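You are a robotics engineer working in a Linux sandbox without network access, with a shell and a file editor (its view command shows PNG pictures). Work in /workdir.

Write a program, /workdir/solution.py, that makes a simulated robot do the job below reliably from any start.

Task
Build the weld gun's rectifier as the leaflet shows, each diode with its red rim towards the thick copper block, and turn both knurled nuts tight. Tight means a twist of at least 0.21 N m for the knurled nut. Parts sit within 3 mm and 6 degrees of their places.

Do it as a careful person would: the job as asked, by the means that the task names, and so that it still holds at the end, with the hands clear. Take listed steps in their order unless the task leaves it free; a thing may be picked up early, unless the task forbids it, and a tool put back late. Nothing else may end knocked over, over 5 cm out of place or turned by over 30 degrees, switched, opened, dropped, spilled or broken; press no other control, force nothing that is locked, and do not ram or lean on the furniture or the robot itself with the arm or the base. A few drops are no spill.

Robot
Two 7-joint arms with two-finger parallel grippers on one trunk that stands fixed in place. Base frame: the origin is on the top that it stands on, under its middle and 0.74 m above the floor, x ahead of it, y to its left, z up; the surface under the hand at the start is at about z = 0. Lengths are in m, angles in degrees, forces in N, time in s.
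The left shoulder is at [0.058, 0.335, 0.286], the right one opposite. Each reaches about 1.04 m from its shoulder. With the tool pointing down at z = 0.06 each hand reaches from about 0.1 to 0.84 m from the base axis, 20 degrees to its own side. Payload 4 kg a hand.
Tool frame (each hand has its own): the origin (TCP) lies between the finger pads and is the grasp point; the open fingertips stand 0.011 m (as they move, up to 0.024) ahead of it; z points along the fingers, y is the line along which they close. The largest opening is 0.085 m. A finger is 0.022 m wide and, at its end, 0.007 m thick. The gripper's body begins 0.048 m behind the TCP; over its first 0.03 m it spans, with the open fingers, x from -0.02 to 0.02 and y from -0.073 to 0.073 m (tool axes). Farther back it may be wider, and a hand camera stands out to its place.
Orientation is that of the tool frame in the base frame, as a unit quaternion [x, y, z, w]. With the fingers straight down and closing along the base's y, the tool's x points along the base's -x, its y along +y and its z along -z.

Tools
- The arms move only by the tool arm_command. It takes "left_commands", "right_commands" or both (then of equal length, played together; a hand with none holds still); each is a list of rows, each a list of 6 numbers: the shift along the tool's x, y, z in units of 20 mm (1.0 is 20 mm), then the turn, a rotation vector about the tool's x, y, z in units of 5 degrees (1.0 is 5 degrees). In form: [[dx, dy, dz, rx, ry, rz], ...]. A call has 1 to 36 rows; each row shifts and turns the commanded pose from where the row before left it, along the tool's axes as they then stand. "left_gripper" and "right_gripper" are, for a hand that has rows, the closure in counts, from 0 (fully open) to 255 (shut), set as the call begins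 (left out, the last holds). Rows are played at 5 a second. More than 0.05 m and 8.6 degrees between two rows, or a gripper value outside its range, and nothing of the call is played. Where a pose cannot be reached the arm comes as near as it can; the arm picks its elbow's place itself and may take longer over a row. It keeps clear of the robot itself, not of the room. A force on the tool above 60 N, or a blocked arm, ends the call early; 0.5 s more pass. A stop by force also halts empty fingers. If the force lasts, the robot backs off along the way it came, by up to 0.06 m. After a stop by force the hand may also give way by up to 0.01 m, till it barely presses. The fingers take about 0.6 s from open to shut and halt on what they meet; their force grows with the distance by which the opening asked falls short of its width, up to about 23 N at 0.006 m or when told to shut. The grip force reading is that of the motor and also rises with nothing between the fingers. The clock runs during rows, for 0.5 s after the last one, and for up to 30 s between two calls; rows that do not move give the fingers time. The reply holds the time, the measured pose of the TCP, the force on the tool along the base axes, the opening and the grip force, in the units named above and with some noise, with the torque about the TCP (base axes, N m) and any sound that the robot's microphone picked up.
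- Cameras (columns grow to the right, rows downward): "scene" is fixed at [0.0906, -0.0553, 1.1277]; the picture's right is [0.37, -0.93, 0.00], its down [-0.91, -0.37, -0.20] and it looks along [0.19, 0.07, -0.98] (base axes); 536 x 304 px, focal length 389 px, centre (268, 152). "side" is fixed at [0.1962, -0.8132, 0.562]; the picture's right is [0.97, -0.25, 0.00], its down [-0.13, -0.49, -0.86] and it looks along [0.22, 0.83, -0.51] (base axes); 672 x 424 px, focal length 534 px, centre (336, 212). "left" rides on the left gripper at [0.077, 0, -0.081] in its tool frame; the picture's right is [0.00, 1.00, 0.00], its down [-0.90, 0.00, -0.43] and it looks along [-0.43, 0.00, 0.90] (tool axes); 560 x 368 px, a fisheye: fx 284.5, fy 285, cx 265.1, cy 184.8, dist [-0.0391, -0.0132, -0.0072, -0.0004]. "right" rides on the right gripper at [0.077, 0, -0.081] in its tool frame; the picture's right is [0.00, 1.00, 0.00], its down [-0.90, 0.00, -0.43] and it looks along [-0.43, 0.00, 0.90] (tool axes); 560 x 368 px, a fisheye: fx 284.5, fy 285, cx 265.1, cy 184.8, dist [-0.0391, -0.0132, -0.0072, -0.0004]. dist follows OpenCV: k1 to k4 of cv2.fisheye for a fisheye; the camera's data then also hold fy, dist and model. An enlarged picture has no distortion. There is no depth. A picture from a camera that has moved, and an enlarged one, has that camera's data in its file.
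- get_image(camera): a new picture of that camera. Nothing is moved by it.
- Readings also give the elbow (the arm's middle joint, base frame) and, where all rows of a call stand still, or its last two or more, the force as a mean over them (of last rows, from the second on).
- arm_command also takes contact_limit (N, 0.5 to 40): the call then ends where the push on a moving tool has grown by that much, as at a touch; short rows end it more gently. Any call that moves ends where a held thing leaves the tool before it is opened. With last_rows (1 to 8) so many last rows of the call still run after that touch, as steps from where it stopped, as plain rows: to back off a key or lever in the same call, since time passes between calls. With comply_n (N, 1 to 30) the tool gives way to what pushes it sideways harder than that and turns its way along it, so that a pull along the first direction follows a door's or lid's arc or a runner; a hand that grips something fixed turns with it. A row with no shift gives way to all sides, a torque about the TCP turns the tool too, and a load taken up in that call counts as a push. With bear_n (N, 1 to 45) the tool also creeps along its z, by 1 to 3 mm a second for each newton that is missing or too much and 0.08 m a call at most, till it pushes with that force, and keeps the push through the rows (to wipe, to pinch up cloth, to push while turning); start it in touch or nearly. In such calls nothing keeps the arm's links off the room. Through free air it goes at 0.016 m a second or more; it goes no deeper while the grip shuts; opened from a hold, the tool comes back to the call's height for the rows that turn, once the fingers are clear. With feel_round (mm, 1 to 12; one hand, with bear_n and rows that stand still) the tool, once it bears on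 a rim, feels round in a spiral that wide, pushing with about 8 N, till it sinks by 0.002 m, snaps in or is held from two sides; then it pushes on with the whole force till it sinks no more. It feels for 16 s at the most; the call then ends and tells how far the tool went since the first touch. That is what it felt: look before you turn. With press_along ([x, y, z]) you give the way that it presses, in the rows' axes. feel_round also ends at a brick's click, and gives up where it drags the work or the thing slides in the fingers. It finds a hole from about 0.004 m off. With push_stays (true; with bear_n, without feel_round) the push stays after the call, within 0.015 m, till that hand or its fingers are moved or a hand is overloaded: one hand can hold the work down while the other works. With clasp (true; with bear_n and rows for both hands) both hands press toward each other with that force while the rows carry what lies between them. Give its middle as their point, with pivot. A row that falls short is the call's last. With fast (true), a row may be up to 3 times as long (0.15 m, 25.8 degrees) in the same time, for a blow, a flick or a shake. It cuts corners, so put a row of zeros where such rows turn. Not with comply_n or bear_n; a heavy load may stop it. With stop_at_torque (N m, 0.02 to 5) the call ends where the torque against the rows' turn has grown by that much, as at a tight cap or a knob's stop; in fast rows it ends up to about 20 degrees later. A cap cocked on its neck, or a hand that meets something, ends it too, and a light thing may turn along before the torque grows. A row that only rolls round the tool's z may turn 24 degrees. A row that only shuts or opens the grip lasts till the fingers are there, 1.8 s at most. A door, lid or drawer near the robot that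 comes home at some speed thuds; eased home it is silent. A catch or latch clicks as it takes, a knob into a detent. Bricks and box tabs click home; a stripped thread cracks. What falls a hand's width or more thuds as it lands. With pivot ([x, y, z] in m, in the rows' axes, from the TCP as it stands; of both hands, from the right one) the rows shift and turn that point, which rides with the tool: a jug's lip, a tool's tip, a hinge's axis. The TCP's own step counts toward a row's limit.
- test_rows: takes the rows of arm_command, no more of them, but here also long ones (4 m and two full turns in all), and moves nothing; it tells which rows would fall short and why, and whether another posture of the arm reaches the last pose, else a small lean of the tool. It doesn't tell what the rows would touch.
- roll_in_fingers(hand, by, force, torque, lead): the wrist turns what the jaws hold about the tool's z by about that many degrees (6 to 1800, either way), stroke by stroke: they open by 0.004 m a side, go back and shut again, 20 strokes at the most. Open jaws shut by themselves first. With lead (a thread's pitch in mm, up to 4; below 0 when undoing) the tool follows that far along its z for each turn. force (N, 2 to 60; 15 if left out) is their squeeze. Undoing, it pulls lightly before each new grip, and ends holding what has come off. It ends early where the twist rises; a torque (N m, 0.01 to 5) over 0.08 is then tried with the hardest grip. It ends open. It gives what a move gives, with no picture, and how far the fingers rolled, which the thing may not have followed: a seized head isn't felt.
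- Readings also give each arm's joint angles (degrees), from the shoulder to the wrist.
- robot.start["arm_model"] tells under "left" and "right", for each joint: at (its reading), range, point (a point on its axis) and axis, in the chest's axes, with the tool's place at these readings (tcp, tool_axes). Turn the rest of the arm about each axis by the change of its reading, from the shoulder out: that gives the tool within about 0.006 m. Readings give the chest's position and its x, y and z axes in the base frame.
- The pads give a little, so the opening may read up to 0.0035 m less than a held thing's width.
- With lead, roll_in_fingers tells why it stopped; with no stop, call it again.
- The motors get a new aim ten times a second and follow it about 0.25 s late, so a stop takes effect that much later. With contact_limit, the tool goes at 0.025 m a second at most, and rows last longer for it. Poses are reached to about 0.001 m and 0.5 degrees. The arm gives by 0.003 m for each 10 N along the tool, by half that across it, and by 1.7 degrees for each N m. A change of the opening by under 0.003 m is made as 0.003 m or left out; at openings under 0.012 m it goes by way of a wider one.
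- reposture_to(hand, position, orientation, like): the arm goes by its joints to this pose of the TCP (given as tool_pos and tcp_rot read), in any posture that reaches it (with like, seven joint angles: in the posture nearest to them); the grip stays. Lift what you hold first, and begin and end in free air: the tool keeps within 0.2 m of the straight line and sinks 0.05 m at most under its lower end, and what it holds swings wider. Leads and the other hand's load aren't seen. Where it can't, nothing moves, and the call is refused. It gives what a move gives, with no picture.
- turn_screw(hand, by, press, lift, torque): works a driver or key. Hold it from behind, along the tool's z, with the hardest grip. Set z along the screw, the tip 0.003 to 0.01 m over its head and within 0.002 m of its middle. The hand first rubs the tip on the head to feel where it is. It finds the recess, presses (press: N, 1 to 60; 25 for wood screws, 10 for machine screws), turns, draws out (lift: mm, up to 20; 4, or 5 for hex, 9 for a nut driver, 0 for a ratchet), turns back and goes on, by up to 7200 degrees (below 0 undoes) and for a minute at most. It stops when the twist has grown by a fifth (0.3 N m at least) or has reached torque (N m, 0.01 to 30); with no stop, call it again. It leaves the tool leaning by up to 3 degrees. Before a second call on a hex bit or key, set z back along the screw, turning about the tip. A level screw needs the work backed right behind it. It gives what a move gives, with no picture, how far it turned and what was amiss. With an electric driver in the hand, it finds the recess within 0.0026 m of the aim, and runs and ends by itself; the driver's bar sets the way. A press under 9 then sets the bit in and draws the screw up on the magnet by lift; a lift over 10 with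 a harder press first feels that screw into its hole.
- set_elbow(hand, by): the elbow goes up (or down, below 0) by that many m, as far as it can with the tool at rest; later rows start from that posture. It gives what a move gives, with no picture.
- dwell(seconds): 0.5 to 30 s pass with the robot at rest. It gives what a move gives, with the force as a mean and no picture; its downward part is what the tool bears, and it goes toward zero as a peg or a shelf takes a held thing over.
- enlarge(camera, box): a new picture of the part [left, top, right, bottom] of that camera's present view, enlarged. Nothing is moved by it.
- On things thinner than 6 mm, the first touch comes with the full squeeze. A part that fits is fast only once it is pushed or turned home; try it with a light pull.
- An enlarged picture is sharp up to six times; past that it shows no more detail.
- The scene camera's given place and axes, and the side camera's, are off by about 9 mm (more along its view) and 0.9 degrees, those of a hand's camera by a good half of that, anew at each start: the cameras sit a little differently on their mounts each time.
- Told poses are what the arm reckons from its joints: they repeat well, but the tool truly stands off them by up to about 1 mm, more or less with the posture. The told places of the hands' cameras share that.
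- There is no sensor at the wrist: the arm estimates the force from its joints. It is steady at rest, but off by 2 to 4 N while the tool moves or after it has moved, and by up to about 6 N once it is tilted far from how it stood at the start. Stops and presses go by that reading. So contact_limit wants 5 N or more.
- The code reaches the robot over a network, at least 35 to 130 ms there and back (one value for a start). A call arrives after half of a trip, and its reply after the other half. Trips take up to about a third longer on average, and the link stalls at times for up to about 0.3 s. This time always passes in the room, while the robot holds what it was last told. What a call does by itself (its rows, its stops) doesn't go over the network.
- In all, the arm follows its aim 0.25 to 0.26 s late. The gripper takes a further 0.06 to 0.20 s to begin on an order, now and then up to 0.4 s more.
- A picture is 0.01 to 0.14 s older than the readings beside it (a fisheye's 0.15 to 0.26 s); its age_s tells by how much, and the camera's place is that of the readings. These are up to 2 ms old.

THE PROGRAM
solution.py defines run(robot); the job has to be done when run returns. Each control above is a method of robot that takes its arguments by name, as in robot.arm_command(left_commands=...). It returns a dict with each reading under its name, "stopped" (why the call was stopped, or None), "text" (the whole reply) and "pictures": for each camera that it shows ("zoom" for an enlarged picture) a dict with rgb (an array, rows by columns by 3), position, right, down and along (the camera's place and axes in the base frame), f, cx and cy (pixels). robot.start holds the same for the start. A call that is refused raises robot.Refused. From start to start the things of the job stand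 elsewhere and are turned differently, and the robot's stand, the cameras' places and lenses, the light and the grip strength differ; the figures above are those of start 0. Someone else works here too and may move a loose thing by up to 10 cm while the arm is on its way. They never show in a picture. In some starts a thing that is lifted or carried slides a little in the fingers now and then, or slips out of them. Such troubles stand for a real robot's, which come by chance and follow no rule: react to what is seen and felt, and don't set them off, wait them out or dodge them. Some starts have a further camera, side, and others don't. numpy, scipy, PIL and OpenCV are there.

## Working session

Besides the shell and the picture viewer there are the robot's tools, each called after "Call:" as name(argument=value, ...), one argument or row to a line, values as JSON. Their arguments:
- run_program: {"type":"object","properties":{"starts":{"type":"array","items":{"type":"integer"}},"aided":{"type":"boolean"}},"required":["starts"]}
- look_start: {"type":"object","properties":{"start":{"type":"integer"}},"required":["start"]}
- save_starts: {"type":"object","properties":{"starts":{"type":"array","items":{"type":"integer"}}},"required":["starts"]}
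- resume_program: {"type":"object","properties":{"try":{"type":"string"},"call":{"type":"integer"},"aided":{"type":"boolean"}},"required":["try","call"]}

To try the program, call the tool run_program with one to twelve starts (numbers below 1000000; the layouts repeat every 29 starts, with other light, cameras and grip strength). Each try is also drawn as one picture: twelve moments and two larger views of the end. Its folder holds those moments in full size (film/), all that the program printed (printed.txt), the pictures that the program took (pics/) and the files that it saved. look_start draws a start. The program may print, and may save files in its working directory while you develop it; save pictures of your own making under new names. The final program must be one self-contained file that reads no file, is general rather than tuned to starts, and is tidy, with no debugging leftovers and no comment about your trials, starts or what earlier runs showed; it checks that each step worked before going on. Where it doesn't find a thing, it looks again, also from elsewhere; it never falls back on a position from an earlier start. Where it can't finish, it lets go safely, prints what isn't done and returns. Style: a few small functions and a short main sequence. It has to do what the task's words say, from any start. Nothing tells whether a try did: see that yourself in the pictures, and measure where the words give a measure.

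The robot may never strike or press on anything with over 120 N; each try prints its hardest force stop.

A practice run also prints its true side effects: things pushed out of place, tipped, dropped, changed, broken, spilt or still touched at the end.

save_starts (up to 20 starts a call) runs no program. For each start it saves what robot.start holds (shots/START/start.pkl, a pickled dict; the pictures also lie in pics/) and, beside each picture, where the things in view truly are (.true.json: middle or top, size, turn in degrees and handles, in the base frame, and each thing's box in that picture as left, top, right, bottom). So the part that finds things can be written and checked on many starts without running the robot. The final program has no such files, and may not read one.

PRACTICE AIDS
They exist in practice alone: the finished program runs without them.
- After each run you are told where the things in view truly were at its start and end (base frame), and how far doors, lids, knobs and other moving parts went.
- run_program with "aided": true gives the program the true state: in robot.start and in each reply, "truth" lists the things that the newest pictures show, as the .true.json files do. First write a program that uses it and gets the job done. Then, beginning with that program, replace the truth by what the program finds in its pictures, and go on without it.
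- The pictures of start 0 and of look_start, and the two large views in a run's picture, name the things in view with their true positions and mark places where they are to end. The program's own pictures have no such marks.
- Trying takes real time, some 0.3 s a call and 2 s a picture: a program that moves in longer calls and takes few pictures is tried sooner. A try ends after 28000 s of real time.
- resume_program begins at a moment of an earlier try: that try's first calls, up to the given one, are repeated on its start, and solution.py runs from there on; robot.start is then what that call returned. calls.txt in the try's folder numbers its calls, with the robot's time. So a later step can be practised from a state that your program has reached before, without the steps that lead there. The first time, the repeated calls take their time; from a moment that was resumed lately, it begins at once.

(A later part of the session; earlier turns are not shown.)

```bash
cd /workdir; cat src/a_geom.py src/b_parts.py
```

```text
"""Builds the weld gun's rectifier with two arms, by sight and touch."""
from collections import namedtuple
from contextlib import contextmanager, suppress
from dataclasses import dataclass, replace
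from functools import lru_cache
from itertools import islice, product

import cv2
import numpy as np
from scipy.optimize import least_squares
from scipy.spatial.transform import Rotation

MM = 0.001


class Trouble(Exception):
    """A step did not work out."""


# ---------------------------------------------------------------- frames (4 x 4, metres and degrees)

def shift(x=0.0, y=0.0, z=0.0):
    frame = np.eye(4)
    frame[:3, 3] = x, y, z
    return frame


def turn(x=0.0, y=0.0, z=0.0):
    frame = np.eye(4)
    frame[:3, :3] = cv2.Rodrigues(np.radians([x, y, z], dtype=float))[0]
    return frame


def inverse(frame):
    return np.linalg.inv(frame)


def moved(frame, points):
    return np.asarray(points) @ frame[:3, :3].T + frame[:3, 3]


def twist(six):
    return shift(*six[:3]) @ turn(*six[3:])


def six_of(frame):
    return np.r_[frame[:3, 3], Rotation.from_matrix(frame[:3, :3]).as_rotvec(degrees=True)]


def first(items):
    return items[0]


def unit(v):
    return v / np.maximum(np.linalg.norm(v, axis=-1, keepdims=True), 1e-12)


def wrap(angle):
    return (angle + 180) % 360 - 180


def bearing(v):
    return np.degrees(np.arctan2(v[1], v[0]))


def yaw_of(frame):
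    return bearing(frame[:2, 0])


def tilt_of(frame):
    return np.degrees(np.arccos(min(frame[2, 2], 1.0)))


def apart(a, b):
    """Distance of two frames as seen from above."""
    return np.linalg.norm(a[:2, 3] - b[:2, 3])


def flat(x, y, yaw=0.0, z=0.0):
    return shift(x, y, z) @ turn(z=yaw)


def levelled(frame, z):
    return flat(*frame[:2, 3], yaw_of(frame), z)


def raised(frame, by):
    return shift(z=by) @ frame


def aimed(start, end):
    """A frame at start whose z points at end."""
    v = np.subtract(end, start)
    return flat(*start[:2], bearing(v), start[2]) @ turn(y=bearing([v[2], np.hypot(*v[:2])]))


def tool_frame(point, yaw, lean=0.0):
    """Fingers down, camera side towards yaw; with lean the fingers point towards that side."""
    return shift(*point) @ turn(z=yaw) @ turn(y=-lean) @ turn(x=180)


# ---------------------------------------------------------------- shapes (sizes in mm)

def box(x0, x1, y0, y1, z0, z1):
    return np.array([[x0, y0], [x1, y0], [x1, y1], [x0, y1]]) * MM, z0 * MM, z1 * MM


def disc(width, z0, z1, x=0.0, y=0.0):
    a = np.arange(24) * np.pi / 12
    return (np.c_[np.cos(a), np.sin(a)] * width / 2 * 1.004 + [x, y]) * MM, z0 * MM, z1 * MM


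def outward(outline):
    along = unit(np.roll(outline, -1, 0) - outline)
    return np.c_[along[:, 1], -along[:, 0], np.zeros(len(outline))]


def prism_planes(outline, z0, z1):
    normals = outward(outline)
    return np.vstack([np.c_[normals, -(normals[:, :2] * outline).sum(1)], [0, 0, 1, -z1], [0, 0, -1, z0]])


def rim_edges(outline, z, side, hole=False):
    edges, face = [], np.array([0.0, 0.0, side])
    for a, b, normal in zip(outline, np.roll(outline, -1, 0), outward(outline)):
        count = max(1, int(np.linalg.norm(b - a) / (2.2 * MM)))
        for s in (np.arange(count) + 0.5) / count:
            edges.append([[*(a + s * (b - a)), z], [*unit(b - a), 0], face, -face if hole else normal])
    return edges


def prism_edges(outline, z0, z1):
    edges, normals = rim_edges(outline, z1, 1) + rim_edges(outline, z0, -1), outward(outline)
    for p, before, after in zip(outline, np.roll(normals, 1, 0), normals):
        edges += [[[*p, z], [0, 0, 1], before, after] for z in np.arange(z0 + 1.5 * MM, z1 - MM, 2.5 * MM)]
    return edges


def solid(prisms, rims=(), rims_below=()):
    """A shape of upright convex prisms, with the rims (width, z, x, y) of holes in their upper or lower faces."""
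    edges = [edge for prism in prisms for edge in prism_edges(*prism)]
    for side, group in ((1, rims), (-1, rims_below)):
        for width, z, *centre in group:
            edges += rim_edges(disc(width, z, z, *centre)[0], z * MM, side, hole=True)
    hulls = [np.array([[*p, z] for z in (z0, z1) for p in outline]) for outline, z0, z1 in prisms]
    return Shape([prism_planes(*prism) for prism in prisms], hulls, np.array(edges))


def joined(*pieces):
    """One shape of several, each with its frame."""
    edges = [np.concatenate([moved(frame, shape.edges[:, :1]), shape.edges[:, 1:] @ frame[:3, :3].T], axis=1)
             for shape, frame in pieces]
    return Shape([planes @ inverse(frame) for shape, frame in pieces for planes in shape.planes],
                 [moved(frame, hull) for shape, frame in pieces for hull in shape.hulls], np.concatenate(edges))


class Shape:
    """Convex bodies, by their planes and their corners, and points on their edges with the tangent and both faces."""

    def __init__(self, planes, hulls, edges):
        self.planes, self.hulls, self.edges = planes, hulls, edges
        self.points, self.tangents, self.face_a, self.face_b = np.moveaxis(edges, 1, 0)
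        self.sharp = (self.face_a * self.face_b).sum(1) < 0.5
        self.corners = np.vstack(hulls)
        self.middle = (self.corners.min(0) + self.corners.max(0)) / 2
        self.radius = np.linalg.norm(self.corners - self.middle, axis=1).max()
        self.height = self.corners[:, 2].max()
        cores = [hull.mean(0) for hull in hulls]
        self.probes = np.vstack([self.corners, cores, self.points[::1 + len(self.points) // 400]])

    def distance(self, points):
        """Lower bound of the points' distance from the shape."""
        return np.min([(points @ p[:, :3].T + p[:, 3]).max(-1) for p in self.planes], axis=0)

    def hides(self, points, eye, grow):
        """Which of the points the shape, grown by that much, hides from the eye."""
        hidden = np.zeros(len(points), bool)
        if (np.linalg.norm(np.cross(unit(points - eye), self.middle - eye), axis=1) > self.radius + 2 * grow).all():
            return hidden
        for planes in (p for p in self.planes if (p @ [*eye, 1]).max() > 0.012):
            start = points @ planes[:, :3].T + planes[:, 3] - grow
            rate = (eye - points) @ planes[:, :3].T + 1e-12
            cross = -start / rate
            enter = np.where(rate < 0, cross, 0).max(1).clip(0)
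            hidden |= enter < np.where(rate > 0, cross, 1).min(1).clip(max=1)
        return hidden


# ---------------------------------------------------------------- the parts (sizes in mm)

# Ranges of brightness, redness and blueness, each as a log ratio to the bench's own blue.
COLOURS = {
    'bench': [(-0.8, 0.32, -0.13, 0.11, -0.1, 0.1)],
    'black': [(-9, -0.45, 0.06, 0.33, -0.3, -0.03)],
    'green': [(-0.7, 9, -9, -0.03, -9, -0.38)],
    'copper': [(-0.3, 9, 0.45, 0.95, -0.72, -0.33), (0.35, 9, 0.23, 0.7, -0.65, -0.21)],
    'brown': [(-1.0, 0.08, 0.32, 0.72, -0.6, -0.25)],
    'pale': [(0.16, 9, 0.03, 0.36, -0.38, -0.1)],
    'blue': [(-9, 9, -9, -0.1, 0.13, 9)],
    'cream': [(-0.8, 9, 0.16, 0.42, -0.75, -0.32)],
    'brass': [(-1.0, 9, 0.22, 0.58, -9, -0.62), (0.3, 9, 0.2, 0.5, -9, -0.42)],
    'paper': [(0.0, 9, 0.19, 0.4, -0.42, -0.25)],
    'red': [(-0.8, 9, 0.55, 9, -0.36, 0.0)],
}


def ring(width, z):
    a = np.arange(16) * np.pi / 8
    return np.c_[np.cos(a) * width / 2, np.sin(a) * width / 2, np.full(16, z)] * MM


def dots(xs, ys, zs):
    return np.array([[x, y, z] for x in xs for y in ys for z in zs]) * MM


def border(x, y, z):
    return np.vstack([dots(np.linspace(-x, x, 8), (-y, y), [z]), dots((-x, x), np.linspace(-y, y, 6)[1:-1], [z])])


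@dataclass(frozen=True, eq=False)
class Kind:
    name: str
    count: int
    shape: Shape
    marks: tuple        # (colour, points, whether they have it); the first two find the part in a coarse picture
    width: float        # between the fingers, which close along the part's y
    tips: float = 2.0   # height of the fingertips over the part's underside
    grip: tuple = (0, 0)
    yaws: tuple = (0,)  # the turns of the hand with which it can be held, besides those that its period gives
    period: int = 0     # the turn after which it looks the same; 0 for round parts
    lift: float = 0.03  # how far it has to rise to be free, in m
    spare: float = 14   # how much wider the fingers open

    @property
    def gape(self):
        return min(self.width + self.spare, 85) * MM


def copper(name, count, thick, nozzles):
    prisms = [box(-54, 54, -24, 24, 0, thick), box(-14, 14, 24, 48, 0, thick), disc(6, thick, thick + 4)]
    prisms += [box(x - 3.5, x + 3.5, 24, 42, 3, 9) for x in (-30, 30) if nozzles]
    shape = solid(prisms, [(16, thick, 42), (16, thick, -42), (9.3, thick, 0, 36)])
    marks = (('copper', border(50, 20, thick), True), ('copper', border(60, 30, thick / 2), False),
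             ('copper', dots((-10, 10), (29, 36, 43), [thick]), True),
             ('brass', dots((-30, 30), (30, 34, 38), [6]), nozzles))
    return Kind(name, count, shape, marks, width=72, grip=(0, 12), yaws=(0, 180), period=360)


STUD_X, STUD_TOP = 42, 111
STUDS = [disc(*size, x) for x in (-STUD_X, STUD_X) for size in ((8, 12, STUD_TOP - 1), (6, STUD_TOP - 1, STUD_TOP))]
BASE = Kind('tie plate', 1, solid([box(-58, 58, -28, 28, 0, 12), *STUDS]),
            (('black', border(53, 23, 12), True), ('black', border(65, 35, 6), False)),
            width=8, tips=70, grip=(STUD_X, 0), yaws=(90, 270), period=180, lift=0.012)
SLEEVE = Kind('sleeve', 2, solid([disc(14, 0, 75)], [(9, 75)], [(9, 0)]),
              (('cream', dots([0], [0], range(8, 70, 6)), True), ('cream', ring(30, 75), False),
               ('cream', ring(11.5, 75), True)), width=14, tips=45, lift=0.075)
BOARD = Kind('insulating board', 1, solid([box(-56, 56, -26, 26, 0, 4)], [(16, 4, 42), (16, 4, -42)]),
             (('green', border(52, 22, 4), True), ('green', border(62, 32, 2), False)), width=52, tips=-1, period=180)
PLATE = copper('thin copper plate', 2, 8, nozzles=False)
BLOCK = copper('thick copper block', 1, 12, nozzles=True)
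DIODE = Kind('diode', 2, solid([disc(45, 0, 9.5), disc(48, 9.5, 13), disc(33.3, 13, 14)], [(9, 14)]),
             (('red', ring(41, 13), True), ('red', ring(60, 8), False), ('pale', ring(20, 14), True)), width=48)
TURNED_DIODE = Kind('turned diode', 0, solid([disc(48, 1, 4.5), disc(45, 4.5, 13), disc(33.3, 13, 14)], [(9, 14)]),
                    (('pale', ring(36, 13), True), ('pale', ring(60, 8), False), ('red', ring(38, 13), False)),
                    width=45, tips=6)
PUCK = Kind('thrust puck', 1, solid([disc(40, 0, 9.5), disc(13.5, 9.5, 14)]),
            (('brown', ring(32, 10), True), ('brown', ring(54, 5), False), ('brown', ring(8, 14), True)), width=40)
SPRING = Kind('disc spring', 1, solid([disc(44, 0, 2.5), disc(17, 2.5, 6)]),
              (('blue', ring(32, 4), True), ('blue', ring(54, 0), False)), width=44, tips=-2)
YOKE = Kind('yoke', 1, solid([box(-58, 58, -14, 14, 0, 12)], [(10, 12, 42), (10, 12, -42)]),
            (('pale', border(54, 10, 12), True), ('pale', border(65, 21, 6), False)), width=28, period=180)
NUT = Kind('knurled nut', 2, solid([disc(17, 0, 6), disc(28, 6, 17)], [(10.3, 17)]),
           (('brass', ring(20, 17), True), ('brass', ring(42, 10), False)), width=28, tips=4)
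KINDS = (BASE, BLOCK, PLATE, BOARD, DIODE, YOKE, PUCK, SPRING, NUT, SLEEVE)

TURNED_OVER = {DIODE: TURNED_DIODE, TURNED_DIODE: DIODE}

# The leaflet's steps: each part, its place on the tie plate, and the height at which it meets what guides it there.
# A nut's place is where its thread begins.
Step = namedtuple('Step', 'kind place gate')
STEPS = [Step(kind, flat(x * MM, 0, yaw, z * MM), gate * MM) for kind, x, yaw, z, gate in (
    (SLEEVE, -STUD_X, 0, 12.5, STUD_TOP), (SLEEVE, STUD_X, 0, 12.5, STUD_TOP), (BOARD, 0, 0, 12.5, 87.5),
    (PLATE, 0, 0, 16.5, 87.5), (DIODE, 0, 0, 24.5, 28.5), (BLOCK, 0, 180, 38.5, 87.5), (TURNED_DIODE, 0, 0, 50.5, 54.5),
    (PLATE, 0, 0, 64.5, 87.5), (PUCK, 0, 0, 72.5, 76.5), (SPRING, 0, 0, 82, 86), (YOKE, 0, 0, 88, STUD_TOP),
    (NUT, -STUD_X, 0, 106.3, STUD_TOP), (NUT, STUD_X, 0, 106.3, STUD_TOP))]
NUT_SEAT, PITCH, TIGHT = 100 * MM, 1.25, 0.33

# What the sleeves, the board and the spring are laid out on: its height and its shape.
STANDS = {SLEEVE: (6, solid([box(-19, 19, -19, 19, 0, 7), disc(8, 7, 40)])),
          BOARD: (14, solid([box(-50, 50, -20, 20, 0, 14)])),
          SPRING: (14, solid([box(-26, 26, -26, 26, 0, 8), disc(40, 8, 14)]))}

# The leaflet's frame lies under the middle of its lower edge, with x pointing behind it.
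LEAFLET = solid([(np.array([[0, 0], [195, 0], [147, 268]]) * MM, -212 * MM, 212 * MM)])
LEAFLET_UPRIGHT = turn(x=90)
WALL = solid([box(155, 255, -1000, 1000, 0, 450)])


def leaflet_marks(margin):
    """Paper within the leaflet's lower edge and bare bench around it."""
    along = np.linspace(margin - 210, 210 - margin, 8)
    return (('paper', dots([0.48 * margin], along, [0.88 * margin]), True), ('bench', dots([-margin], along, [0]), True),
            *(('bench', dots((0, 15, 30), [side * (210 + margin)], [0]), True) for side in (1, -1)),
            *(('paper', dots([0], [side * (210 - margin)], [0]) + np.outer((.05, .2, .35, .5, .65), [.147, 0, .266]), True)
              for side in (1, -1)))


class Part:
    def __init__(self, kind, pose):
        self.kind, self.shape, self.pose, self.built_in = kind, kind.shape, pose, False
```

```bash
cd /workdir; cat src/c_vision.py src/d_arm.py
```

```text
# ---------------------------------------------------------------- pictures: colours

class Picture:
    """A picture with its camera's frame, corrected by the mount's measured error."""

    def __init__(self, data, mount=np.eye(4), bench=None):
        self.told = shift(*data['position'])
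        axes = np.c_[data['right'], data['down'], data['along']]
        self.told[:3, :3] = Rotation.from_matrix(axes).as_matrix()
        self.frame = self.told @ mount
        self.focal = np.array([data['f'], data.get('fy', data['f'])])
        self.centre = np.array([data['cx'], data['cy']]) - 0.5
        self.fisheye = data.get('dist')
        self.bench = bench
        self.smooth = cv2.GaussianBlur(data['rgb'].astype(np.float32), (0, 0), 0.9)
        self.open = np.ones(self.smooth.shape[:2], np.uint8)

    def project(self, points, frame=None):
        p = moved(inverse(self.frame if frame is None else frame), points)
        if self.fisheye is None:
            return p[..., :2] / np.maximum(p[..., 2:], 1e-3) * self.focal + self.centre
        radius = np.linalg.norm(p[..., :2], axis=-1, keepdims=True) + 1e-12
        angle = np.arctan2(radius, p[..., 2:]).clip(max=1.3)
        bent = angle * np.polyval([*self.fisheye[::-1], 1], angle ** 2)
        return p[..., :2] / radius * bent * self.focal + self.centre

    def scale(self, pose):
        """Pixels to the metre at the distance of a pose."""
        return self.focal[0] / np.linalg.norm(self.frame[:3, 3] - pose[:3, 3])

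    def holds(self, pixels, border=4):
        return ((pixels > border) & (pixels < np.array(self.open.shape[::-1]) - 1 - border)).all(-1)

    def sample(self, pixels):
        return cv2.remap(self.smooth, pixels.astype(np.float32), None, cv2.INTER_LINEAR,
                         borderMode=cv2.BORDER_REPLICATE)

    def blank(self, screens):
        """Leaves what these shapes cover out of the search for colours."""
        for shape, frame in screens:
            for hull in shape.hulls:
                corners = moved(frame, np.linspace(*np.split(hull, 2), 4).reshape(-1, 3))
                corners = corners[moved(inverse(self.frame), corners)[:, 2] > 0.03]
                if len(corners) > 2:
                    cv2.fillConvexPoly(self.open, cv2.convexHull(self.project(corners).astype(np.int32)), 0)
        return self

    def tones(self, points):
        """Brightness, redness and blueness at a table of points, and which of them are in view."""
        pixels = self.project(points).astype(np.float32)
        red, green, blue = np.moveaxis(np.log(self.sample(pixels) + 8), -1, 0)
        in_view = cv2.remap(self.open, pixels, None, cv2.INTER_NEAREST) > 0
        return np.stack([(red + green + blue) / 3, red - green, blue - green], -1), in_view

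    def likeness(self, colour, points):
        tones, in_view = self.tones(points)
        tones, soft = tones - self.bench, np.array([0.16, 0.08, 0.08])
        within = [np.minimum(tones - ends[::2], ends[1::2] - tones) / soft + 0.8 for ends in COLOURS[colour]]
        return np.min(within, axis=-1).max(0).clip(0, 1) * in_view, in_view


def bench_tone(picture):
    """The colour of the bench where it shines least; it is mostly bare just ahead of the shoulders."""
    tones, in_view = picture.tones(dots(range(150, 500, 10), range(-300, 301, 10), [0])[None])
    tones = tones[in_view][np.argsort(tones[in_view] @ [0, 1, -1])]
    return np.median(tones[len(tones) // 20:len(tones) // 3], axis=0)


def resemblance(pictures, marks, pose, offsets=np.zeros((1, 3))):
    """How well the colours fit the marks, from 0 to 1, for each offset of the pose."""
    score = np.ones(len(offsets))
    for colour, points, has in marks:
        alike, seen = np.sum([p.likeness(colour, moved(pose, points) + offsets[:, None]) for p in pictures], axis=0)
        share = (alike / seen.clip(1)).sum(1) / (seen > 0).sum(1).clip(0.7 * len(points))
        score *= share if has else 1 - share
    return score


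def scan(pictures, marks, pose, span, turns, steps=15):
    """Slides and turns the marks in their own plane to where their colours fit best."""
    offsets = np.mgrid[-span:span:steps * 1j, -span:span:steps * 1j].reshape(2, -1).T @ pose[:3, :2].T
    scores = np.array([resemblance(pictures, marks, pose @ turn(z=angle), offsets) for angle in turns])
    near_best = scores >= 0.95 * scores.max()
    i = (scores * near_best).sum(1).argmax()
    return shift(*offsets[near_best[i]].mean(0)) @ pose @ turn(z=turns[i]), scores.max()


# ---------------------------------------------------------------- pictures: edges

def hidden(picture, points, screens):
    """Which of the points lie behind one of the screens."""
    eye, covered = picture.frame[:3, 3], np.zeros(len(points), bool)
    points = points + unit(eye - points) * 1.5 * MM
    for shape, frame in screens:
        back = inverse(frame)
        covered |= shape.hides(moved(back, points), moved(back, eye), 0.5 * MM)
    return covered


def visible_edges(picture, shape, pose, screens, outline_only=False):
    """The shape's edge points that the picture should show, with their pixels and the normals there."""
    eye = moved(inverse(pose), picture.frame[:3, 3])
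    ray = unit(eye - shape.points)
    a, b = (shape.face_a * ray).sum(1), (shape.face_b * ray).sum(1)
    keep = ((a > 0) != (b > 0)) & (((shape.face_a * shape.face_b).sum(1) > -0.9) | (a > 0))
    if not outline_only:
        keep |= shape.sharp & (np.minimum(a, b) > 0.2)
    points, tangents = shape.points[keep], shape.tangents[keep]
    world = moved(pose, points)
    pixels = picture.project(world)
    along = unit(picture.project(moved(pose, points + tangents * 0.2 * MM)) - pixels)
    keep = (~shape.hides(points + ray[keep] * 0.5 * MM, eye, -0.1 * MM) & ~hidden(picture, world, screens)
            & picture.holds(pixels))
    return points[keep], pixels[keep], np.c_[-along[:, 1], along[:, 0]][keep]


def nearest_edges(picture, pixels, normals, reach):
    """For each pixel, the offset along its normal to the colour step that fits best, and that step's size."""
    steps = np.arange(-int(reach) - 3, int(reach) + 4)
    profile = picture.sample(pixels[:, None] + normals[:, None] * steps[:, None])
    slope = np.linalg.norm(profile[:, 2:] - profile[:, :-2], axis=2)
    before, here, after = slope[:, :-2], slope[:, 1:-1], slope[:, 2:]
    merit = np.sqrt(here) * ((here >= before) & (here >= after)) * np.exp(-(steps[2:-2] / reach) ** 2)
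    rows, best = np.arange(len(pixels)), merit.argmax(1)
    before, here, after = before[rows, best], here[rows, best], after[rows, best]
    fraction = (0.5 * (before - after) / np.minimum(before - 2 * here + after, -1e-6)).clip(-1, 1)
    return steps[2:-2][best] + fraction, here * (merit.max(1) > 0)


def refine(picture, shape, pose, slack, screens=(), searches=(2.5, 1.5, 1.0, 0.6, 0.4, 0.4)):
    """Fits the shape's edges to the picture; slack (mm, degrees) is how far the pose may be off along its axes.
    Returns the pose and the share of the edges that the picture bears out."""
    start, change = pose, np.zeros(6)
    slack = np.array(slack) * [MM, MM, MM, 1, 1, 1] + 1e-9
    nudges = np.diag([0.1 * MM] * 3 + [0.1] * 3)
    scale = picture.scale(pose)
    for reach in np.array(searches) * MM:
        points, pixels, normals = visible_edges(picture, shape, pose, screens, reach > 1.2 * MM)
        if len(points) < 12:
            return start, 0.0
        offsets, sizes = nearest_edges(picture, pixels, normals, max(2.0, reach * scale))
        slopes = [((picture.project(moved(start @ twist(change + n), points)) - pixels) * normals).sum(1) / n.max()
                  for n in nudges]
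        rows, misses, trust = np.array(slopes).T * slack / scale, offsets / scale, np.clip((sizes - 3) / 16, 0, 1)
        left, noise = misses, max(0.12 * MM, reach / 4)
        for _ in range(6):
            w = trust / (1 + (left / noise) ** 2) ** 2 / (3 * noise) ** 2
            step = np.linalg.solve(rows.T @ (rows * w[:, None]) + np.eye(6), rows.T @ (w * misses) - change / slack)
            left = misses - rows @ step
        change = change + step * slack
        pose = start @ twist(change)
    return pose, np.mean((np.abs(left) < 0.3 * MM + 0.4 / scale) & (trust > 0.15))


# ---------------------------------------------------------------- the arms

SHOULDERS = {'left': np.array([0.06, 0.33, 0.286]), 'right': np.array([0.06, -0.33, 0.286])}
UPPER_ARM, FOREARM, HAND = 0.4209, 0.3143, 0.3095
JOINT_RANGE = np.array([[-150, -60, 16, -160, 6, -158], [150, 120, 141, 160, 113, 158]])
ROW_UNITS = np.array([0.02] * 3 + [5.0] * 3)
OPEN = 85 * MM


def fingertips(opening):
    """How far the fingertips stand ahead of the TCP."""
    return np.interp(opening / MM, [0, 28.7, 51.6, 72.5, 85.3], [23.8, 23.6, 20.4, 15.5, 10.8]) * MM


@lru_cache(maxsize=None)
def hand_shape(opening_mm):
    half, tip = opening_mm / 2, fingertips(opening_mm * MM) / MM
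    wide = max(half + 31, 62)
    prisms = [box(-20, 20, -wide, wide, -100, -48), disc(80, -200, -100), box(66, 100, -15, 15, -114, -80),
              box(36, 80, -12, 12, -128, -100), box(-54, -36, -19, 19, -120, -83), box(33, 77, -46, 46, -162, -140)]
    prisms += [box(-20, 20, half, wide, -48, -30), box(-20, 20, -wide, -half, -48, -30)]
    for thick, back, front in ((7.5, tip - 16, tip), (15, tip - 36, tip - 16), (26, -30, tip - 36)):
        prisms += [box(-11, 11, half, half + thick, back, front), box(-11, 11, -half - thick, -half, back, front)]
    return solid(prisms)


def posture(side, tool):
    """Base, shoulder, elbow and three wrist angles for a tool frame, with the elbow up."""
    wrist = moved(tool, [0, 0, -HAND]) - SHOULDERS[side]
    elbow = np.arccos(np.clip((wrist @ wrist - UPPER_ARM ** 2 - FOREARM ** 2) / (2 * UPPER_ARM * FOREARM), -1, 1))
    shoulder = (bearing([wrist[2], np.hypot(*wrist[:2])])
                - bearing([UPPER_ARM + FOREARM * np.cos(elbow), FOREARM * np.sin(elbow)]))
    forearm = turn(z=bearing(wrist)) @ turn(y=shoulder + np.degrees(elbow))
    m = inverse(forearm) @ tool @ turn(z=180)
    return np.array([bearing(wrist), shoulder, np.degrees(elbow),
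                     bearing(m[:2, 2]), bearing([m[2, 2], np.hypot(*m[:2, 2])]), bearing([-m[2, 0], m[2, 1]])])


def reaches(side, tool, joints=6):
    angles = posture(side, tool)
    return ((angles > JOINT_RANGE[0]) & (angles < JOINT_RANGE[1]))[:joints].all()


def linkage(side, angles):
    """The elbow's place, the wrist's place and the tool frame of a posture."""
    elbow = shift(*SHOULDERS[side]) @ turn(z=angles[0]) @ turn(y=angles[1]) @ shift(z=UPPER_ARM)
    wrist = elbow @ turn(y=angles[2]) @ shift(z=FOREARM)
    tool = wrist @ turn(z=angles[3]) @ turn(y=angles[4]) @ turn(z=angles[5] + 180) @ shift(z=HAND)
    return elbow[:3, 3], wrist[:3, 3], tool


def line(start, end, step=0.04):
    """Frames along a straight move, the start left out."""
    change = six_of(inverse(start) @ end)
    count = 1 + int(max(np.linalg.norm(change[:3]) / step, np.linalg.norm(change[3:]) / min(8.0, 400 * step)))
    return [start @ twist(change * (i + 1) / count) for i in range(count)]


class Arm:
    def __init__(self, cell, side):
        self.cell, self.side = cell, side
        self.shoulder = SHOULDERS[side]
        self.lens = cell.robot.start['pictures'][side]
        self.camera = inverse(self.tool) @ Picture(self.lens).told
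        self.mount, self.bench = np.eye(4), None
        self.load, self.hold = None, None

    @property
    def gripping(self):
        return self.load is not None and (self.load.kind.width - 5) * MM < self.opening < self.load.kind.gape - 4 * MM

    def read(self, name):
        return np.array(self.cell.readings[f'{self.side}_{name}'])

    @property
    def tool(self):
        frame = shift(*self.read('tool_pos'))
        frame[:3, :3] = Rotation.from_quat(self.read('tcp_rot')).as_matrix()
        return frame

    @property
    def opening(self):
        return float(self.read('gripper_width'))

    @property
    def roll(self):
        return self.read('joint angles')[6] * (1 if self.side == 'left' else -1)

    @property
    def other(self):
        return next(arm for arm in self.cell.arms if arm is not self)

    def follow(self, frames, rest=1, **options):
        """Plays the frames as rows. Returns why the arm stopped early, if it did."""
        frames = [self.tool, *frames]
        rows = [(six_of(inverse(a) @ b) / ROW_UNITS).tolist() for a, b in zip(frames, frames[1:])] + [[0] * 6] * rest
        for i in range(0, len(rows), 36):
            stopped = self.cell.call('arm_command', **{f'{self.side}_commands': rows[i:i + 36]}, **options)
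            if stopped:
                return stopped
        return None

    def slide(self, goal, step=0.03, **options):
        return self.follow(line(self.tool, goal, step), **options)

    def feel(self, goal, step=MM):
        """Goes towards the goal until it touches something. Returns whether it did."""
        return bool(self.slide(goal, step, contact_limit=7))

    def settle(self, goal, within=0.35 * MM):
        """Takes out what is left of the way. The motors ignore steps under a millimetre, so it comes from afar."""
        for _ in range(3):
            miss = six_of(inverse(self.tool) @ goal)
            if np.linalg.norm(miss[:2]) < within and abs(miss[2]) < 2 * within and np.abs(miss[3:]).max() < 0.4:
                break
            above = goal @ shift(z=-3 * MM)
            self.follow(line(self.tool, above, 0.01) + [above, goal], rest=2)

    def jaws(self, opening):
        counts = np.interp(opening / MM, [0, 28.7, 51.6, 72.5, 85.3], [255, 170, 100, 40, 0])
        self.follow([], rest=3, **{f'{self.side}_gripper': int(counts)})

    def snapshot(self):
        data = self.cell.robot.get_image(camera=self.side)['pictures'][self.side]
        picture = Picture(data, self.mount, self.bench).blank([hand_of(self)])
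        if self.bench is None:
            self.bench = picture.bench = bench_tone(picture)
        return picture

    def zoom(self, points, margin):
        """An enlarged picture of these points, with a margin in metres around them."""
        lens, frame = Picture(self.lens), self.tool @ self.camera @ self.mount
        pixels = lens.project(points, frame)
        margin = margin * lens.focal[0] / np.linalg.norm(points.mean(0) - frame[:3, 3])
        half = np.maximum(np.ptp(pixels, axis=0) / 2 + margin, 36)
        middle, size = (pixels.min(0) + pixels.max(0)) / 2, np.array(lens.open.shape[::-1])
        corners = np.r_[(middle - half).clip(0, size - 40), (middle + half).clip(40, size)]
        reply = self.cell.robot.enlarge(camera=self.side, box=[int(c) for c in corners])
        return Picture(reply['pictures']['zoom'], self.mount, self.bench)


class Cell:
    """The robot and what it knows of the bench."""

    def __init__(self, robot):
        self.robot, self.readings = robot, dict(robot.start)
        self.arms = [Arm(self, side) for side in SHOULDERS]
        self.parts, self.stands, self.leaflet = [], [], None
        self.fixed = MAST + [(COLUMN, flat(*shoulder[:2])) for shoulder in SHOULDERS.values()]

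    def call(self, control, **arguments):
        try:
            reply = getattr(self.robot, control)(**arguments)
        except self.robot.Refused as refusal:
            raise Trouble(f'{control} was refused: {refusal}') from refusal
        self.readings.update(reply)
        return reply['stopped']

    def things(self, *but):
        """The shapes of the parts that are not in a hand."""
        held = [arm.load for arm in self.arms]
        return [(part.shape, part.pose) for part in self.parts if part not in but and part not in held]

    def obstacles(self, *but):
        stands = [stand for stand in self.stands if all(apart(stand[1], part.pose) > 0.01 for part in but)]
        return self.fixed + stands + self.things(*but)

    @property
    def base(self):
        return next(part for part in self.parts if part.kind is BASE)

    @property
    def stack(self):
        return sorted((part for part in self.parts if part.built_in), key=lambda part: part.pose[2, 3])
```

```bash
cd /workdir; cat src/e_route.py src/f_find.py
```

```text
# ---------------------------------------------------------------- keeping clear and getting about

COLUMN = solid([disc(100, 0, 340)])
LINKS = [solid([disc(104, -50, length / MM + 50)]) for length in (UPPER_ARM, FOREARM, HAND - 0.24)]
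MAST = [(solid([disc(100, 0, 80), box(-120, 62, -25, 25, 80, 102)]), np.eye(4)),
        (solid([disc(36, 0, 900)]), aimed([0, 0, 0.1], [-0.1, 0, 0.44]))]
LINK_RADIUS = 0.052
HEADROOM = 0.14
PARKED = np.array([0, 8, 50, 0, 60, 0])


def gap(shape, frame, obstacles):
    """The least distance between a shape and the obstacles, up to 5 cm."""
    least = 0.05
    for other, other_frame in obstacles:
        into_other = inverse(other_frame) @ frame
        if other.distance(moved(into_other, shape.middle)) < shape.radius + least:
            least = min(least, other.distance(moved(into_other, shape.probes)).min(),
                        shape.distance(moved(inverse(into_other), other.probes)).min())
    return least


def hand_of(arm):
    return hand_shape(round(arm.opening / MM)), arm.tool


def body_of(arm):
    """The whole arm as obstacles."""
    joints = arm.shoulder, arm.read('elbow'), moved(arm.tool, [0, 0, -HAND]), arm.tool[:3, 3]
    links = [(link, aimed(a, b)) for link, a, b in zip(LINKS, joints, joints[1:])]
    return links + [hand_of(arm)]


def clearance(side, tool, opening, obstacles, load=None):
    """How much room an arm has in a pose; below zero if it collides."""
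    elbow, wrist, _ = linkage(side, posture(side, tool))
    joints = SHOULDERS[side], elbow, wrist, moved(tool, [0, 0, -0.2])
    spine = np.vstack([np.linspace(a, b, 9)[1:] for a, b in zip(joints, joints[1:])])[2:]
    hand = hand_shape(round(opening / MM))
    if moved(tool, hand.corners)[:, 2].min() < 0.5 * MM:
        return -1.0
    links = min(other.distance(moved(inverse(frame), spine)).min() for other, frame in obstacles) - LINK_RADIUS
    return min(links, gap(hand, tool, obstacles), gap(load[0], tool @ load[1], obstacles) if load else 1.0)


def sweep(arm, start, end):
    """Frames along the move that turns all joints evenly."""
    side = arm.side
    a, b = posture(side, start), posture(side, end)
    a[5] = arm.roll + wrap(a[5] - arm.roll)
    fine = [linkage(side, q)[2] for q in np.linspace(a, b, 241)]
    steps = np.array([six_of(inverse(p) @ q) for p, q in zip(fine, fine[1:])])
    rows = np.maximum(np.linalg.norm(steps[:, :3], axis=1) / 0.04, np.linalg.norm(steps[:, 3:], axis=1) / 7.5)
    done = np.r_[0, np.cumsum(rows)]
    marks = np.interp(np.linspace(0, done[-1], 2 + int(done[-1]))[1:], done, np.linspace(0, 1, 241))
    return [linkage(side, a + (b - a) * s)[2] for s in marks]


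def overhead(side, tool, height):
    """The pose lifted to a height, and moved along the arm's direction as far as its reach needs."""
    lifted = raised(tool, max(0.0, height - tool[2, 3]))
    away = unit((moved(tool, [0, 0, -HAND]) - SHOULDERS[side]) * [1, 1, 0])
    for by in sorted(np.arange(-0.3, 0.15, 0.01), key=abs):
        if reaches(side, shift(*away * by) @ lifted, joints=5):
            return shift(*away * by) @ lifted
    return None


def routes(arm, goal):
    """Ways to the goal, the plainest first."""
    here = arm.tool
    hang = moved(arm.hold, arm.load.shape.corners)[:, 2].max() if arm.load else 0.025
    if apart(here, goal) < 0.1 and np.linalg.norm(six_of(inverse(here) @ goal)[3:]) < 30:
        yield line(here, goal, 0.03)
    for height in HEADROOM + hang + np.array([0, 0.07, 0.14, 0.21]):
        a, b = overhead(arm.side, here, height), overhead(arm.side, goal, height)
        if a is not None and b is not None:
            yield line(here, a, 0.03) + sweep(arm, a, b) + [b] + line(b, goal, 0.03)


def best_route(arm, goal):
    obstacles = arm.cell.obstacles() + body_of(arm.other)
    load = arm.load and (arm.load.shape, arm.hold)
    ends = [clearance(arm.side, tool, arm.opening, obstacles, load) for tool in (arm.tool, goal)]
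    best = 2 * MM, None
    for frames in routes(arm, goal) if ends[1] > 0 and reaches(arm.side, goal) else ():
        room = min(clearance(arm.side, tool, arm.opening, obstacles, load) for tool in frames)
        if room > max(2 * MM, min(0.025, *ends) - 2 * MM):
            return frames
        best = max(best, (room, frames), key=first)
    return best[1]


def go(arm, goal):
    """Goes to the goal through free air."""
    frames = best_route(arm, goal)
    if frames is None:
        raise Trouble(f'the {arm.side} hand has no free way')
    stopped = arm.follow(frames, rest=2)
    if stopped or np.linalg.norm(arm.tool[:3, 3] - goal[:3, 3]) > 0.015:
        raise Trouble(f'the {arm.side} hand did not get there: {stopped}')
    if np.linalg.norm(arm.read('elbow') - linkage(arm.side, posture(arm.side, goal))[0]) > 0.08:
        arm.cell.call('set_elbow', hand=arm.side, by=0.3)


def is_parked(arm):
    return np.linalg.norm(arm.tool[:3, 3] - linkage(arm.side, PARKED)[2][:3, 3]) < 0.03


def park(arm):
    if not is_parked(arm):
        go(arm, linkage(arm.side, PARKED)[2])


def travel(arm, goal):
    park(arm.other)
    go(arm, goal)


# ---------------------------------------------------------------- finding things

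# Where the left hand looks over the bench from (x, y, z, yaw, lean); the right one's are mirrored.
LOOKOUTS = [(0.36, 0.2, 0.46, 0, 20), (0.56, 0.2, 0.48, 0, 42), (0.42, 0.36, 0.42, -40, 5), (0.3, 0.02, 0.42, -70, 15),
            (0.4, 0.3, 0.42, 50, 15), (0.66, 0.0, 0.4, -20, 35)]
ON_BENCH = (3, 3, 0.3, 0, 0, 3)
IN_HAND = (3, 1, 1.5, 0.7, 2, 1)
ANYHOW = (6, 6, 8, 2, 2, 3)


def look_out(arm, lookout):
    x, y, z, yaw, lean = lookout
    side = np.sign(arm.shoulder[1])
    travel(arm, tool_frame([x, side * y, z], side * yaw, lean))
    return arm.snapshot()


def find_leaflet(cell):
    """Notes the leaflet and the partition behind it as things to keep clear of."""
    pictures = []
    for lookouts in (LOOKOUTS[:2], LOOKOUTS[2:4]):
        pictures += [look_out(arm, lookout) for arm in cell.arms for lookout in lookouts]
        pose, _ = scan(pictures, leaflet_marks(30), flat(0.6, 0), 0.45, np.arange(-120, 121, 8), 37)
        pose, score = scan(pictures, leaflet_marks(8), pose, 0.05, np.arange(-10, 11), 25)
        log('leaflet', pose, score)
        if score > 0.06:
            cell.leaflet = pose
            wall = flat(*moved(pose, [0.1, 0, 0])[:2], 90 * round(yaw_of(pose) / 90))
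            cell.fixed += [(LEAFLET, pose @ LEAFLET_UPRIGHT), (WALL, wall)]
            return
    raise Trouble('the leaflet was not found')


def candidates(picture, kind, z):
    """Rough poses at which a coarse picture may show a part of that kind, the likeliest first."""
    colour, points, _ = kind.marks[0]
    x, y = np.mgrid[-0.12:1.2:4 * MM, -0.75:0.75:4 * MM]
    grid = np.stack([x, y, np.full_like(x, z + points[:, 2].mean())], -1)
    size = max(np.linalg.norm(points[:, :2], axis=1).mean() * 0.6, 5 * MM)
    amount = cv2.GaussianBlur(picture.likeness(colour, grid)[0].astype(np.float32), (0, 0), size / (4 * MM))
    peaks = grid[(amount > 0.15) & (amount == cv2.dilate(amount, np.ones((7, 7))))]
    around = [('bench', ring(2 * kind.shape.radius / MM + 30, 0), True)]
    turns = np.arange(0, max(kind.period, 1), 9)
    found = [scan([picture], kind.marks[:3], flat(*peak[:2], z=z), 10 * MM + size / 2, turns)
             for peak in peaks if resemblance([picture], around, shift(*peak)) > 0.3]
    return [pose for pose, score in sorted(found, key=lambda f: -f[1]) if score > 0.2][:kind.count + 3]


def marks_in_view(picture, part, riders, screens):
    """The part's marks that nothing covers. It also goes by the marks of what is stacked on it."""
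    marks = list(part.kind.marks)
    for other in riders:
        colour, points, has = other.kind.marks[0]
        marks.append((colour, moved(inverse(part.pose) @ other.pose, points), has))
    covered = [hidden(picture, moved(part.pose, points), screens) for _, points, _ in marks]
    return [(colour, points[~gone], has) for (colour, points, has), gone in zip(marks, covered) if (~gone).sum() > 3]


def nudged(pose, slack):
    """Poses around this one, along the axes in which it is unsure."""
    steps = np.diag([2.5 * MM] * 3 + [4.0] * 3)[np.array(slack) >= 2]
    return [pose @ twist(sign * step) for step in steps for sign in (1, -1)]


def screens_for(arm, *parts):
    """What may hide these parts from the hand's camera: the other parts, and the hands with their loads."""
    loads = [(a.load.shape, a.tool @ a.hold) for a in arm.cell.arms if a.load not in (None, *parts)]
    return arm.cell.things(*parts), [hand_of(arm), hand_of(arm.other), *loads]


def examine(arm, part, span, slack):
    """Takes an enlarged picture and fits the part within span of its pose. Returns the pose, a score, the picture."""
    cell, held = arm.cell, part in (arm.load, arm.other.load)
    whole = [part, *cell.stack] if part.kind is BASE else [part]
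    shape = joined(*[(piece.shape, inverse(part.pose) @ piece.pose) for piece in whole])
    things, hands = screens_for(arm, *whole)
    picture = arm.zoom(moved(part.pose, shape.corners), span + 8 * MM).blank([] if held else hands)
    marks = marks_in_view(picture, part, whole[1:], cell.things(part) + cell.fixed[:4] + hands * held)
    credit = 1.0 if held or whole[1:] else 0.6 if part in cell.parts else 0.0

    def fit_from(start):
        fit, edges = refine(picture, shape, start, slack, things + hands)
        return edges * max(credit, resemblance([picture], marks, fit)[0]) ** 0.5, fit

    pose = part.pose
    for reach in (span, 3 * MM) if span > 5 * MM else (span,):
        turns = np.linspace(-1, 1, 9) * min(1000 * reach, 24) if part.kind.period else [0]
        pose, _ = scan([picture], marks, pose, reach, turns, int(np.clip(reach / (1.5 * MM), 11, 51)))
    before, (score, pose) = 0.0, max(fit_from(part.pose), fit_from(pose), key=first)
    while before + 0.04 < score < 0.8:
        before, (score, pose) = score, max([(score, pose), *map(fit_from, nudged(pose, slack))], key=first)
    log('  see', arm.side[0], part.kind.name, pose, 'd', six_of(inverse(part.pose) @ pose), 'score %.2f' % score, picture=picture, shape=shape, fit=pose)
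    return pose, score, picture


def overlaps(part, others):
    return any(gap(part.shape, part.pose, [(other.shape, other.pose)]) < -2 * MM for other in others)


def missing(cell, kinds):
    return [kind for kind in kinds
            if sum(part.kind in (kind, TURNED_OVER.get(kind)) for part in cell.parts) < kind.count]


def spot_parts(arm, picture, kinds, slack=ON_BENCH):
    """Checks each likely place in the picture with an enlarged one, and notes the parts that are there."""
    cell = arm.cell
    picture.blank(cell.fixed[:-1])
    for kind in missing(cell, kinds):
        height, stand = STANDS.get(kind, (0, None))
        for pose in candidates(picture, kind, height * MM):
            part = Part(kind, pose)
            if kind in missing(cell, kinds) and not overlaps(part, cell.parts):
                pose, score, _ = examine(arm, part, 8 * MM, slack)
                part.pose = levelled(pose, height * MM)
                if score > 0.45 and not overlaps(part, cell.parts):
                    cell.parts.append(part)
                    cell.stands += [(stand, raised(part.pose, -height * MM))] if stand else []


def survey(cell, kinds=KINDS, arms=None):
    """Looks over the bench from one place after another until all parts of these kinds are known."""
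    for lookouts in (LOOKOUTS[:2], LOOKOUTS[2:]):
        for arm in arms or sorted(cell.arms, key=lambda a: a.tool[2, 3]):
            for lookout in lookouts:
                if missing(cell, kinds):
                    with suppress(Trouble):
                        spot_parts(arm, look_out(arm, lookout), kinds)


# ---------------------------------------------------------------- where the cameras really sit

def calibration_views(arm, part):
    """Poses that roll round one line of sight to the part, far and near, and two beside it; if there is room."""
    middle, obstacles = part.pose[:3, 3], arm.cell.obstacles()
    for lean in (0, 15, -15, 30, -30):
        sight = tool_frame(middle, bearing(middle - arm.shoulder), lean) @ shift(z=-0.001 * abs(lean))
        views = [sight @ shift(y=side, z=-back) @ turn(z=roll) for side, back, roll in (
            (0, .26, 0), (0, .26, 120), (0, .135, 120), (0, .135, 0), (0, .135, -120), (0, .26, -120),
            (.06, .2, 0), (-.06, .2, 0))]
        if all(reaches(arm.side, v) and clearance(arm.side, v, OPEN, obstacles) > 0.025 for v in views):
            return views
    return []


def fit_mount(arm, part, sightings):
    """Sets the mount error and the part's pose with which the sightings agree best. Returns what is left, in mm."""
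    points = part.shape.probes[::len(part.shape.probes) // 24]

    def misses(x):
        mount, errors = twist(x[:6] * [MM, MM, MM, 1, 1, 1]), []
        for picture, seen in sightings:
            pose = part.pose @ flat(x[6] * MM, x[7] * MM, x[8])
            pose = pose if part.kind.period else pose @ turn(z=yaw_of(seen) - yaw_of(pose))
            pixels = picture.project(moved(pose, points), picture.told @ mount) - picture.project(moved(seen, points))
            errors.append(pixels.ravel() / picture.scale(seen) / MM)
        return np.concatenate(errors + [x[:6] / [4, 4, 7, 0.6, 0.6, 0.6]])

    fit = least_squares(misses, np.zeros(9))
    arm.mount = twist(fit.x[:6] * [MM, MM, MM, 1, 1, 1])
    part.pose = part.pose @ flat(fit.x[6] * MM, fit.x[7] * MM, fit.x[8])
    log('  mount', fit.x[:6], np.std(fit.fun[:-6]))
    return np.std(fit.fun[:-6])


def calibrate_on(arm, part):
    views, sightings, arm.mount = calibration_views(arm, part), [], np.eye(4)
    for view in views:
        travel(arm, view)
        pose, score, picture = examine(arm, part, 24 * MM if len(sightings) < 3 else 8 * MM, ANYHOW)
        if score < 0.45:
            return False
        sightings.append((picture, pose))
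        spread = fit_mount(arm, part, sightings)
    return bool(views) and spread < 0.8


def calibrate(arm):
    """Looks at one part from all sides to learn how the hand's camera sits on its mount."""
    cell = arm.cell
    for lookout in LOOKOUTS:
        with suppress(Trouble):
            if not cell.parts:
                spot_parts(arm, look_out(arm, lookout), KINDS[:-2], ANYHOW)
            parts = [part for part in cell.parts if part.kind is not BASE]
            parts.sort(key=lambda part: (not part.kind.period, apart(part.pose, shift(*arm.shoulder + [0.35, 0, 0]))))
            if any(calibrate_on(arm, part) for part in parts):
                return
        cell.parts, cell.stands, arm.mount = [], [], np.eye(4)
    raise Trouble(f'the {arm.side} camera could not be calibrated')
```

```bash
cd /workdir; cat src/g_plan.py
```

```text
# ---------------------------------------------------------------- choosing a hand and a grasp

PAD = dots(range(-11, 12), [0], range(-30, 1))
LEAST_ROOM, AMPLE_ROOM = 1.5 * MM, 12 * MM
LEANS = (0, 15, 30, 45, 55)
MIDDLE = flat(0.4, 0)
OVER_STUDS = (STUD_TOP + 14) * MM
Pick = namedtuple('Pick', 'merit arm part pose grasp')


@contextmanager
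def imagine(thing, **changes):
    """Lets plans be made as if the thing were changed in this way."""
    real = {name: getattr(thing, name) for name in changes}
    vars(thing).update(changes)
    try:
        yield
    finally:
        vars(thing).update(real)


def grasps(part, lean):
    """Tool frames in the part's own frame that put the middle of the pads on it."""
    kind = part.kind
    tips = max(kind.tips * MM, 1.2 * MM - part.pose[2, 3])
    tilted = tool_frame([0, 0, 0], 0, lean)
    pad = moved(tilted @ shift(z=fingertips(kind.width * MM)), PAD)
    up = tips - pad[:, 2].min()
    along = pad[pad[:, 2] + up < part.shape.height, 0].mean()
    return [flat(*np.multiply(kind.grip, MM), yaw) @ shift(-along, 0, up) @ tilted for yaw in kind.yaws]


def alike(kind, pose):
    return [pose @ turn(z=angle) for angle in range(0, 360, kind.period or 15)]


def merit(arm, part, tools):
    """The room that the opened hand has in the first pose, less a little for a far-turned wrist; -1 out of reach."""
    if not all(reaches(arm.side, tool) for tool in tools):
        return -1.0
    room = clearance(arm.side, tools[0], part.kind.gape, arm.cell.obstacles(part))
    return min(room, AMPLE_ROOM) * (1 - abs(posture(arm.side, tools[0])[5]) / 600)


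def best_pick(arm, part, grasp):
    """Of the poses in which the part looks the same, the one for which this grasp works best."""
    def rate(tool):
        return merit(arm, part, [tool, raised(tool, part.kind.lift), tool @ shift(z=-0.08)])
    return max((Pick(rate(pose @ grasp), arm, part, pose, grasp) for pose in alike(part.kind, part.pose)), key=first)


def best_place(arm, part, grasp, place):
    """The same for putting it down: the merit and the pose."""
    def rate(tool):
        return merit(arm, part, [raised(tool, 4 * MM), raised(tool, OVER_STUDS - place[2, 3] if place[2, 3] else 0.03)])
    return max(((rate(pose @ grasp), pose) for pose in alike(part.kind, place)), key=first)


def choose_pick(cell, parts, leans, then):
    """The least leaning way to take one of the parts for which then(pick) tells a merit too, or None."""
    for lean in leans:
        picks = [best_pick(arm, part, grasp) for part in parts for arm in cell.arms
                 for side in {lean, -lean} for grasp in grasps(part, side)]
        rated = [(pick.merit + after - 2 * MM * is_parked(pick.arm), pick) for pick in picks
                 if pick.merit > LEAST_ROOM and (after := then(pick)) > LEAST_ROOM]
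        if rated:
            return max(rated, key=first)[1]
    return None


def place_of(cell, step):
    return cell.base.pose @ step.place


def serves(arm, step):
    """How well the hand can do that step when it points straight down."""
    part = Part(step.kind, place_of(arm.cell, step))
    return max(best_place(arm, part, grasp, part.pose)[0] for grasp in grasps(part, 0))


def base_is_served(cell):
    with imagine(cell, parts=[cell.base]):
        return all(any(serves(arm, step) > LEAST_ROOM for arm in cell.arms) for step in STEPS)


def direct_pick(cell, parts, step):
    """A pick that takes one of the parts to its place, or else to the other hand for turning over."""
    def to_place(pick):
        return best_place(pick.arm, pick.part, pick.grasp, place_of(cell, step))[0]

    def to_other_hand(pick):
        return 2 * LEAST_ROOM + max(0.0, serves(pick.arm.other, step))

    ready = [part for part in parts if part.kind is step.kind]
    if ready:
        return choose_pick(cell, ready, (0,) if step.kind is NUT else (0, 10, 20), to_place)
    return choose_pick(cell, parts, (0,), to_other_hand)


def any_pick(cell, parts):
    return choose_pick(cell, parts, LEANS, lambda _: AMPLE_ROOM)


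def free_spots(cell, part):
    """Places on the bench with room for the part, from the middle between the arms outwards."""
    spots = [shift(*p) for p in dots(range(200, 621, 40), range(-280, 281, 40), [0])]
    obstacles = cell.obstacles(part)
    for spot in sorted(spots, key=lambda spot: apart(spot, MIDDLE)):
        for yaw in range(0, max(part.kind.period, 1), 45):
            if gap(part.shape, spot @ turn(z=yaw), obstacles) > 0.025:
                yield spot @ turn(z=yaw)


def rough_picks(cell, part):
    """Ways to take a long part that are good enough to slide it: off its middle, and askew."""
    kinds, width = [part.kind], part.kind.width - 2 * part.kind.grip[1]
    if part.kind.period and part.kind is not BASE:
        kinds = [replace(part.kind, width=width, grip=(x, 0), yaws=(skew, 180 + skew), spare=14 + 0.7 * abs(skew))
                 for skew in (0, 15, -15, 30, -30) for x in (0, 30, -30, 47, -47)]
    for kind in kinds:
        handle = Part(kind, part.pose) if kind is not part.kind else part
        picks = [best_pick(arm, handle, grasp) for lean in LEANS + (-15, -30) for arm in cell.arms
                 for grasp in grasps(handle, lean)]
        yield from (pick for pick in picks if pick.merit > 2 * LEAST_ROOM)


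def plan_slide(cell, part, suits):
    """A rough pick and the hand's way along the bench that brings the part to where suits() holds."""
    picks, obstacles = list(islice(rough_picks(cell, part), 12)), cell.obstacles(part)
    least = min(gap(part.shape, part.pose, obstacles), 8 * MM) - MM
    moves = product(np.arange(0.04, 0.22, 0.03), range(0, 360, 30), (0, 25, -25, 50, -50))
    for distance, direction, yaw in sorted(moves, key=lambda move: move[0] + abs(move[2]) * MM):
        goal = shift(*moved(turn(z=direction), [distance, 0, 0])) @ part.pose @ turn(z=yaw)
        way = line(part.pose, goal, 0.01)
        if (apart(goal, MIDDLE) > max(0.25, apart(part.pose, MIDDLE)) or gap(part.shape, goal, obstacles) < 0.015
                or any(gap(part.shape, pose, obstacles) < least for pose in way)):
            continue
        for pick in picks:
            tools = [raised(pose @ inverse(part.pose) @ pick.pose @ pick.grasp, 3 * MM) for pose in way]
            if all(reaches(pick.arm.side, tool) for tool in tools) and all(
                    clearance(pick.arm.side, tool, pick.part.kind.gape, obstacles) > LEAST_ROOM for tool in tools):
                with imagine(part, pose=goal):
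                    if suits():
                        return pick, tools
                break
    raise Trouble(f'the {part.kind.name} cannot be brought within reach')
```

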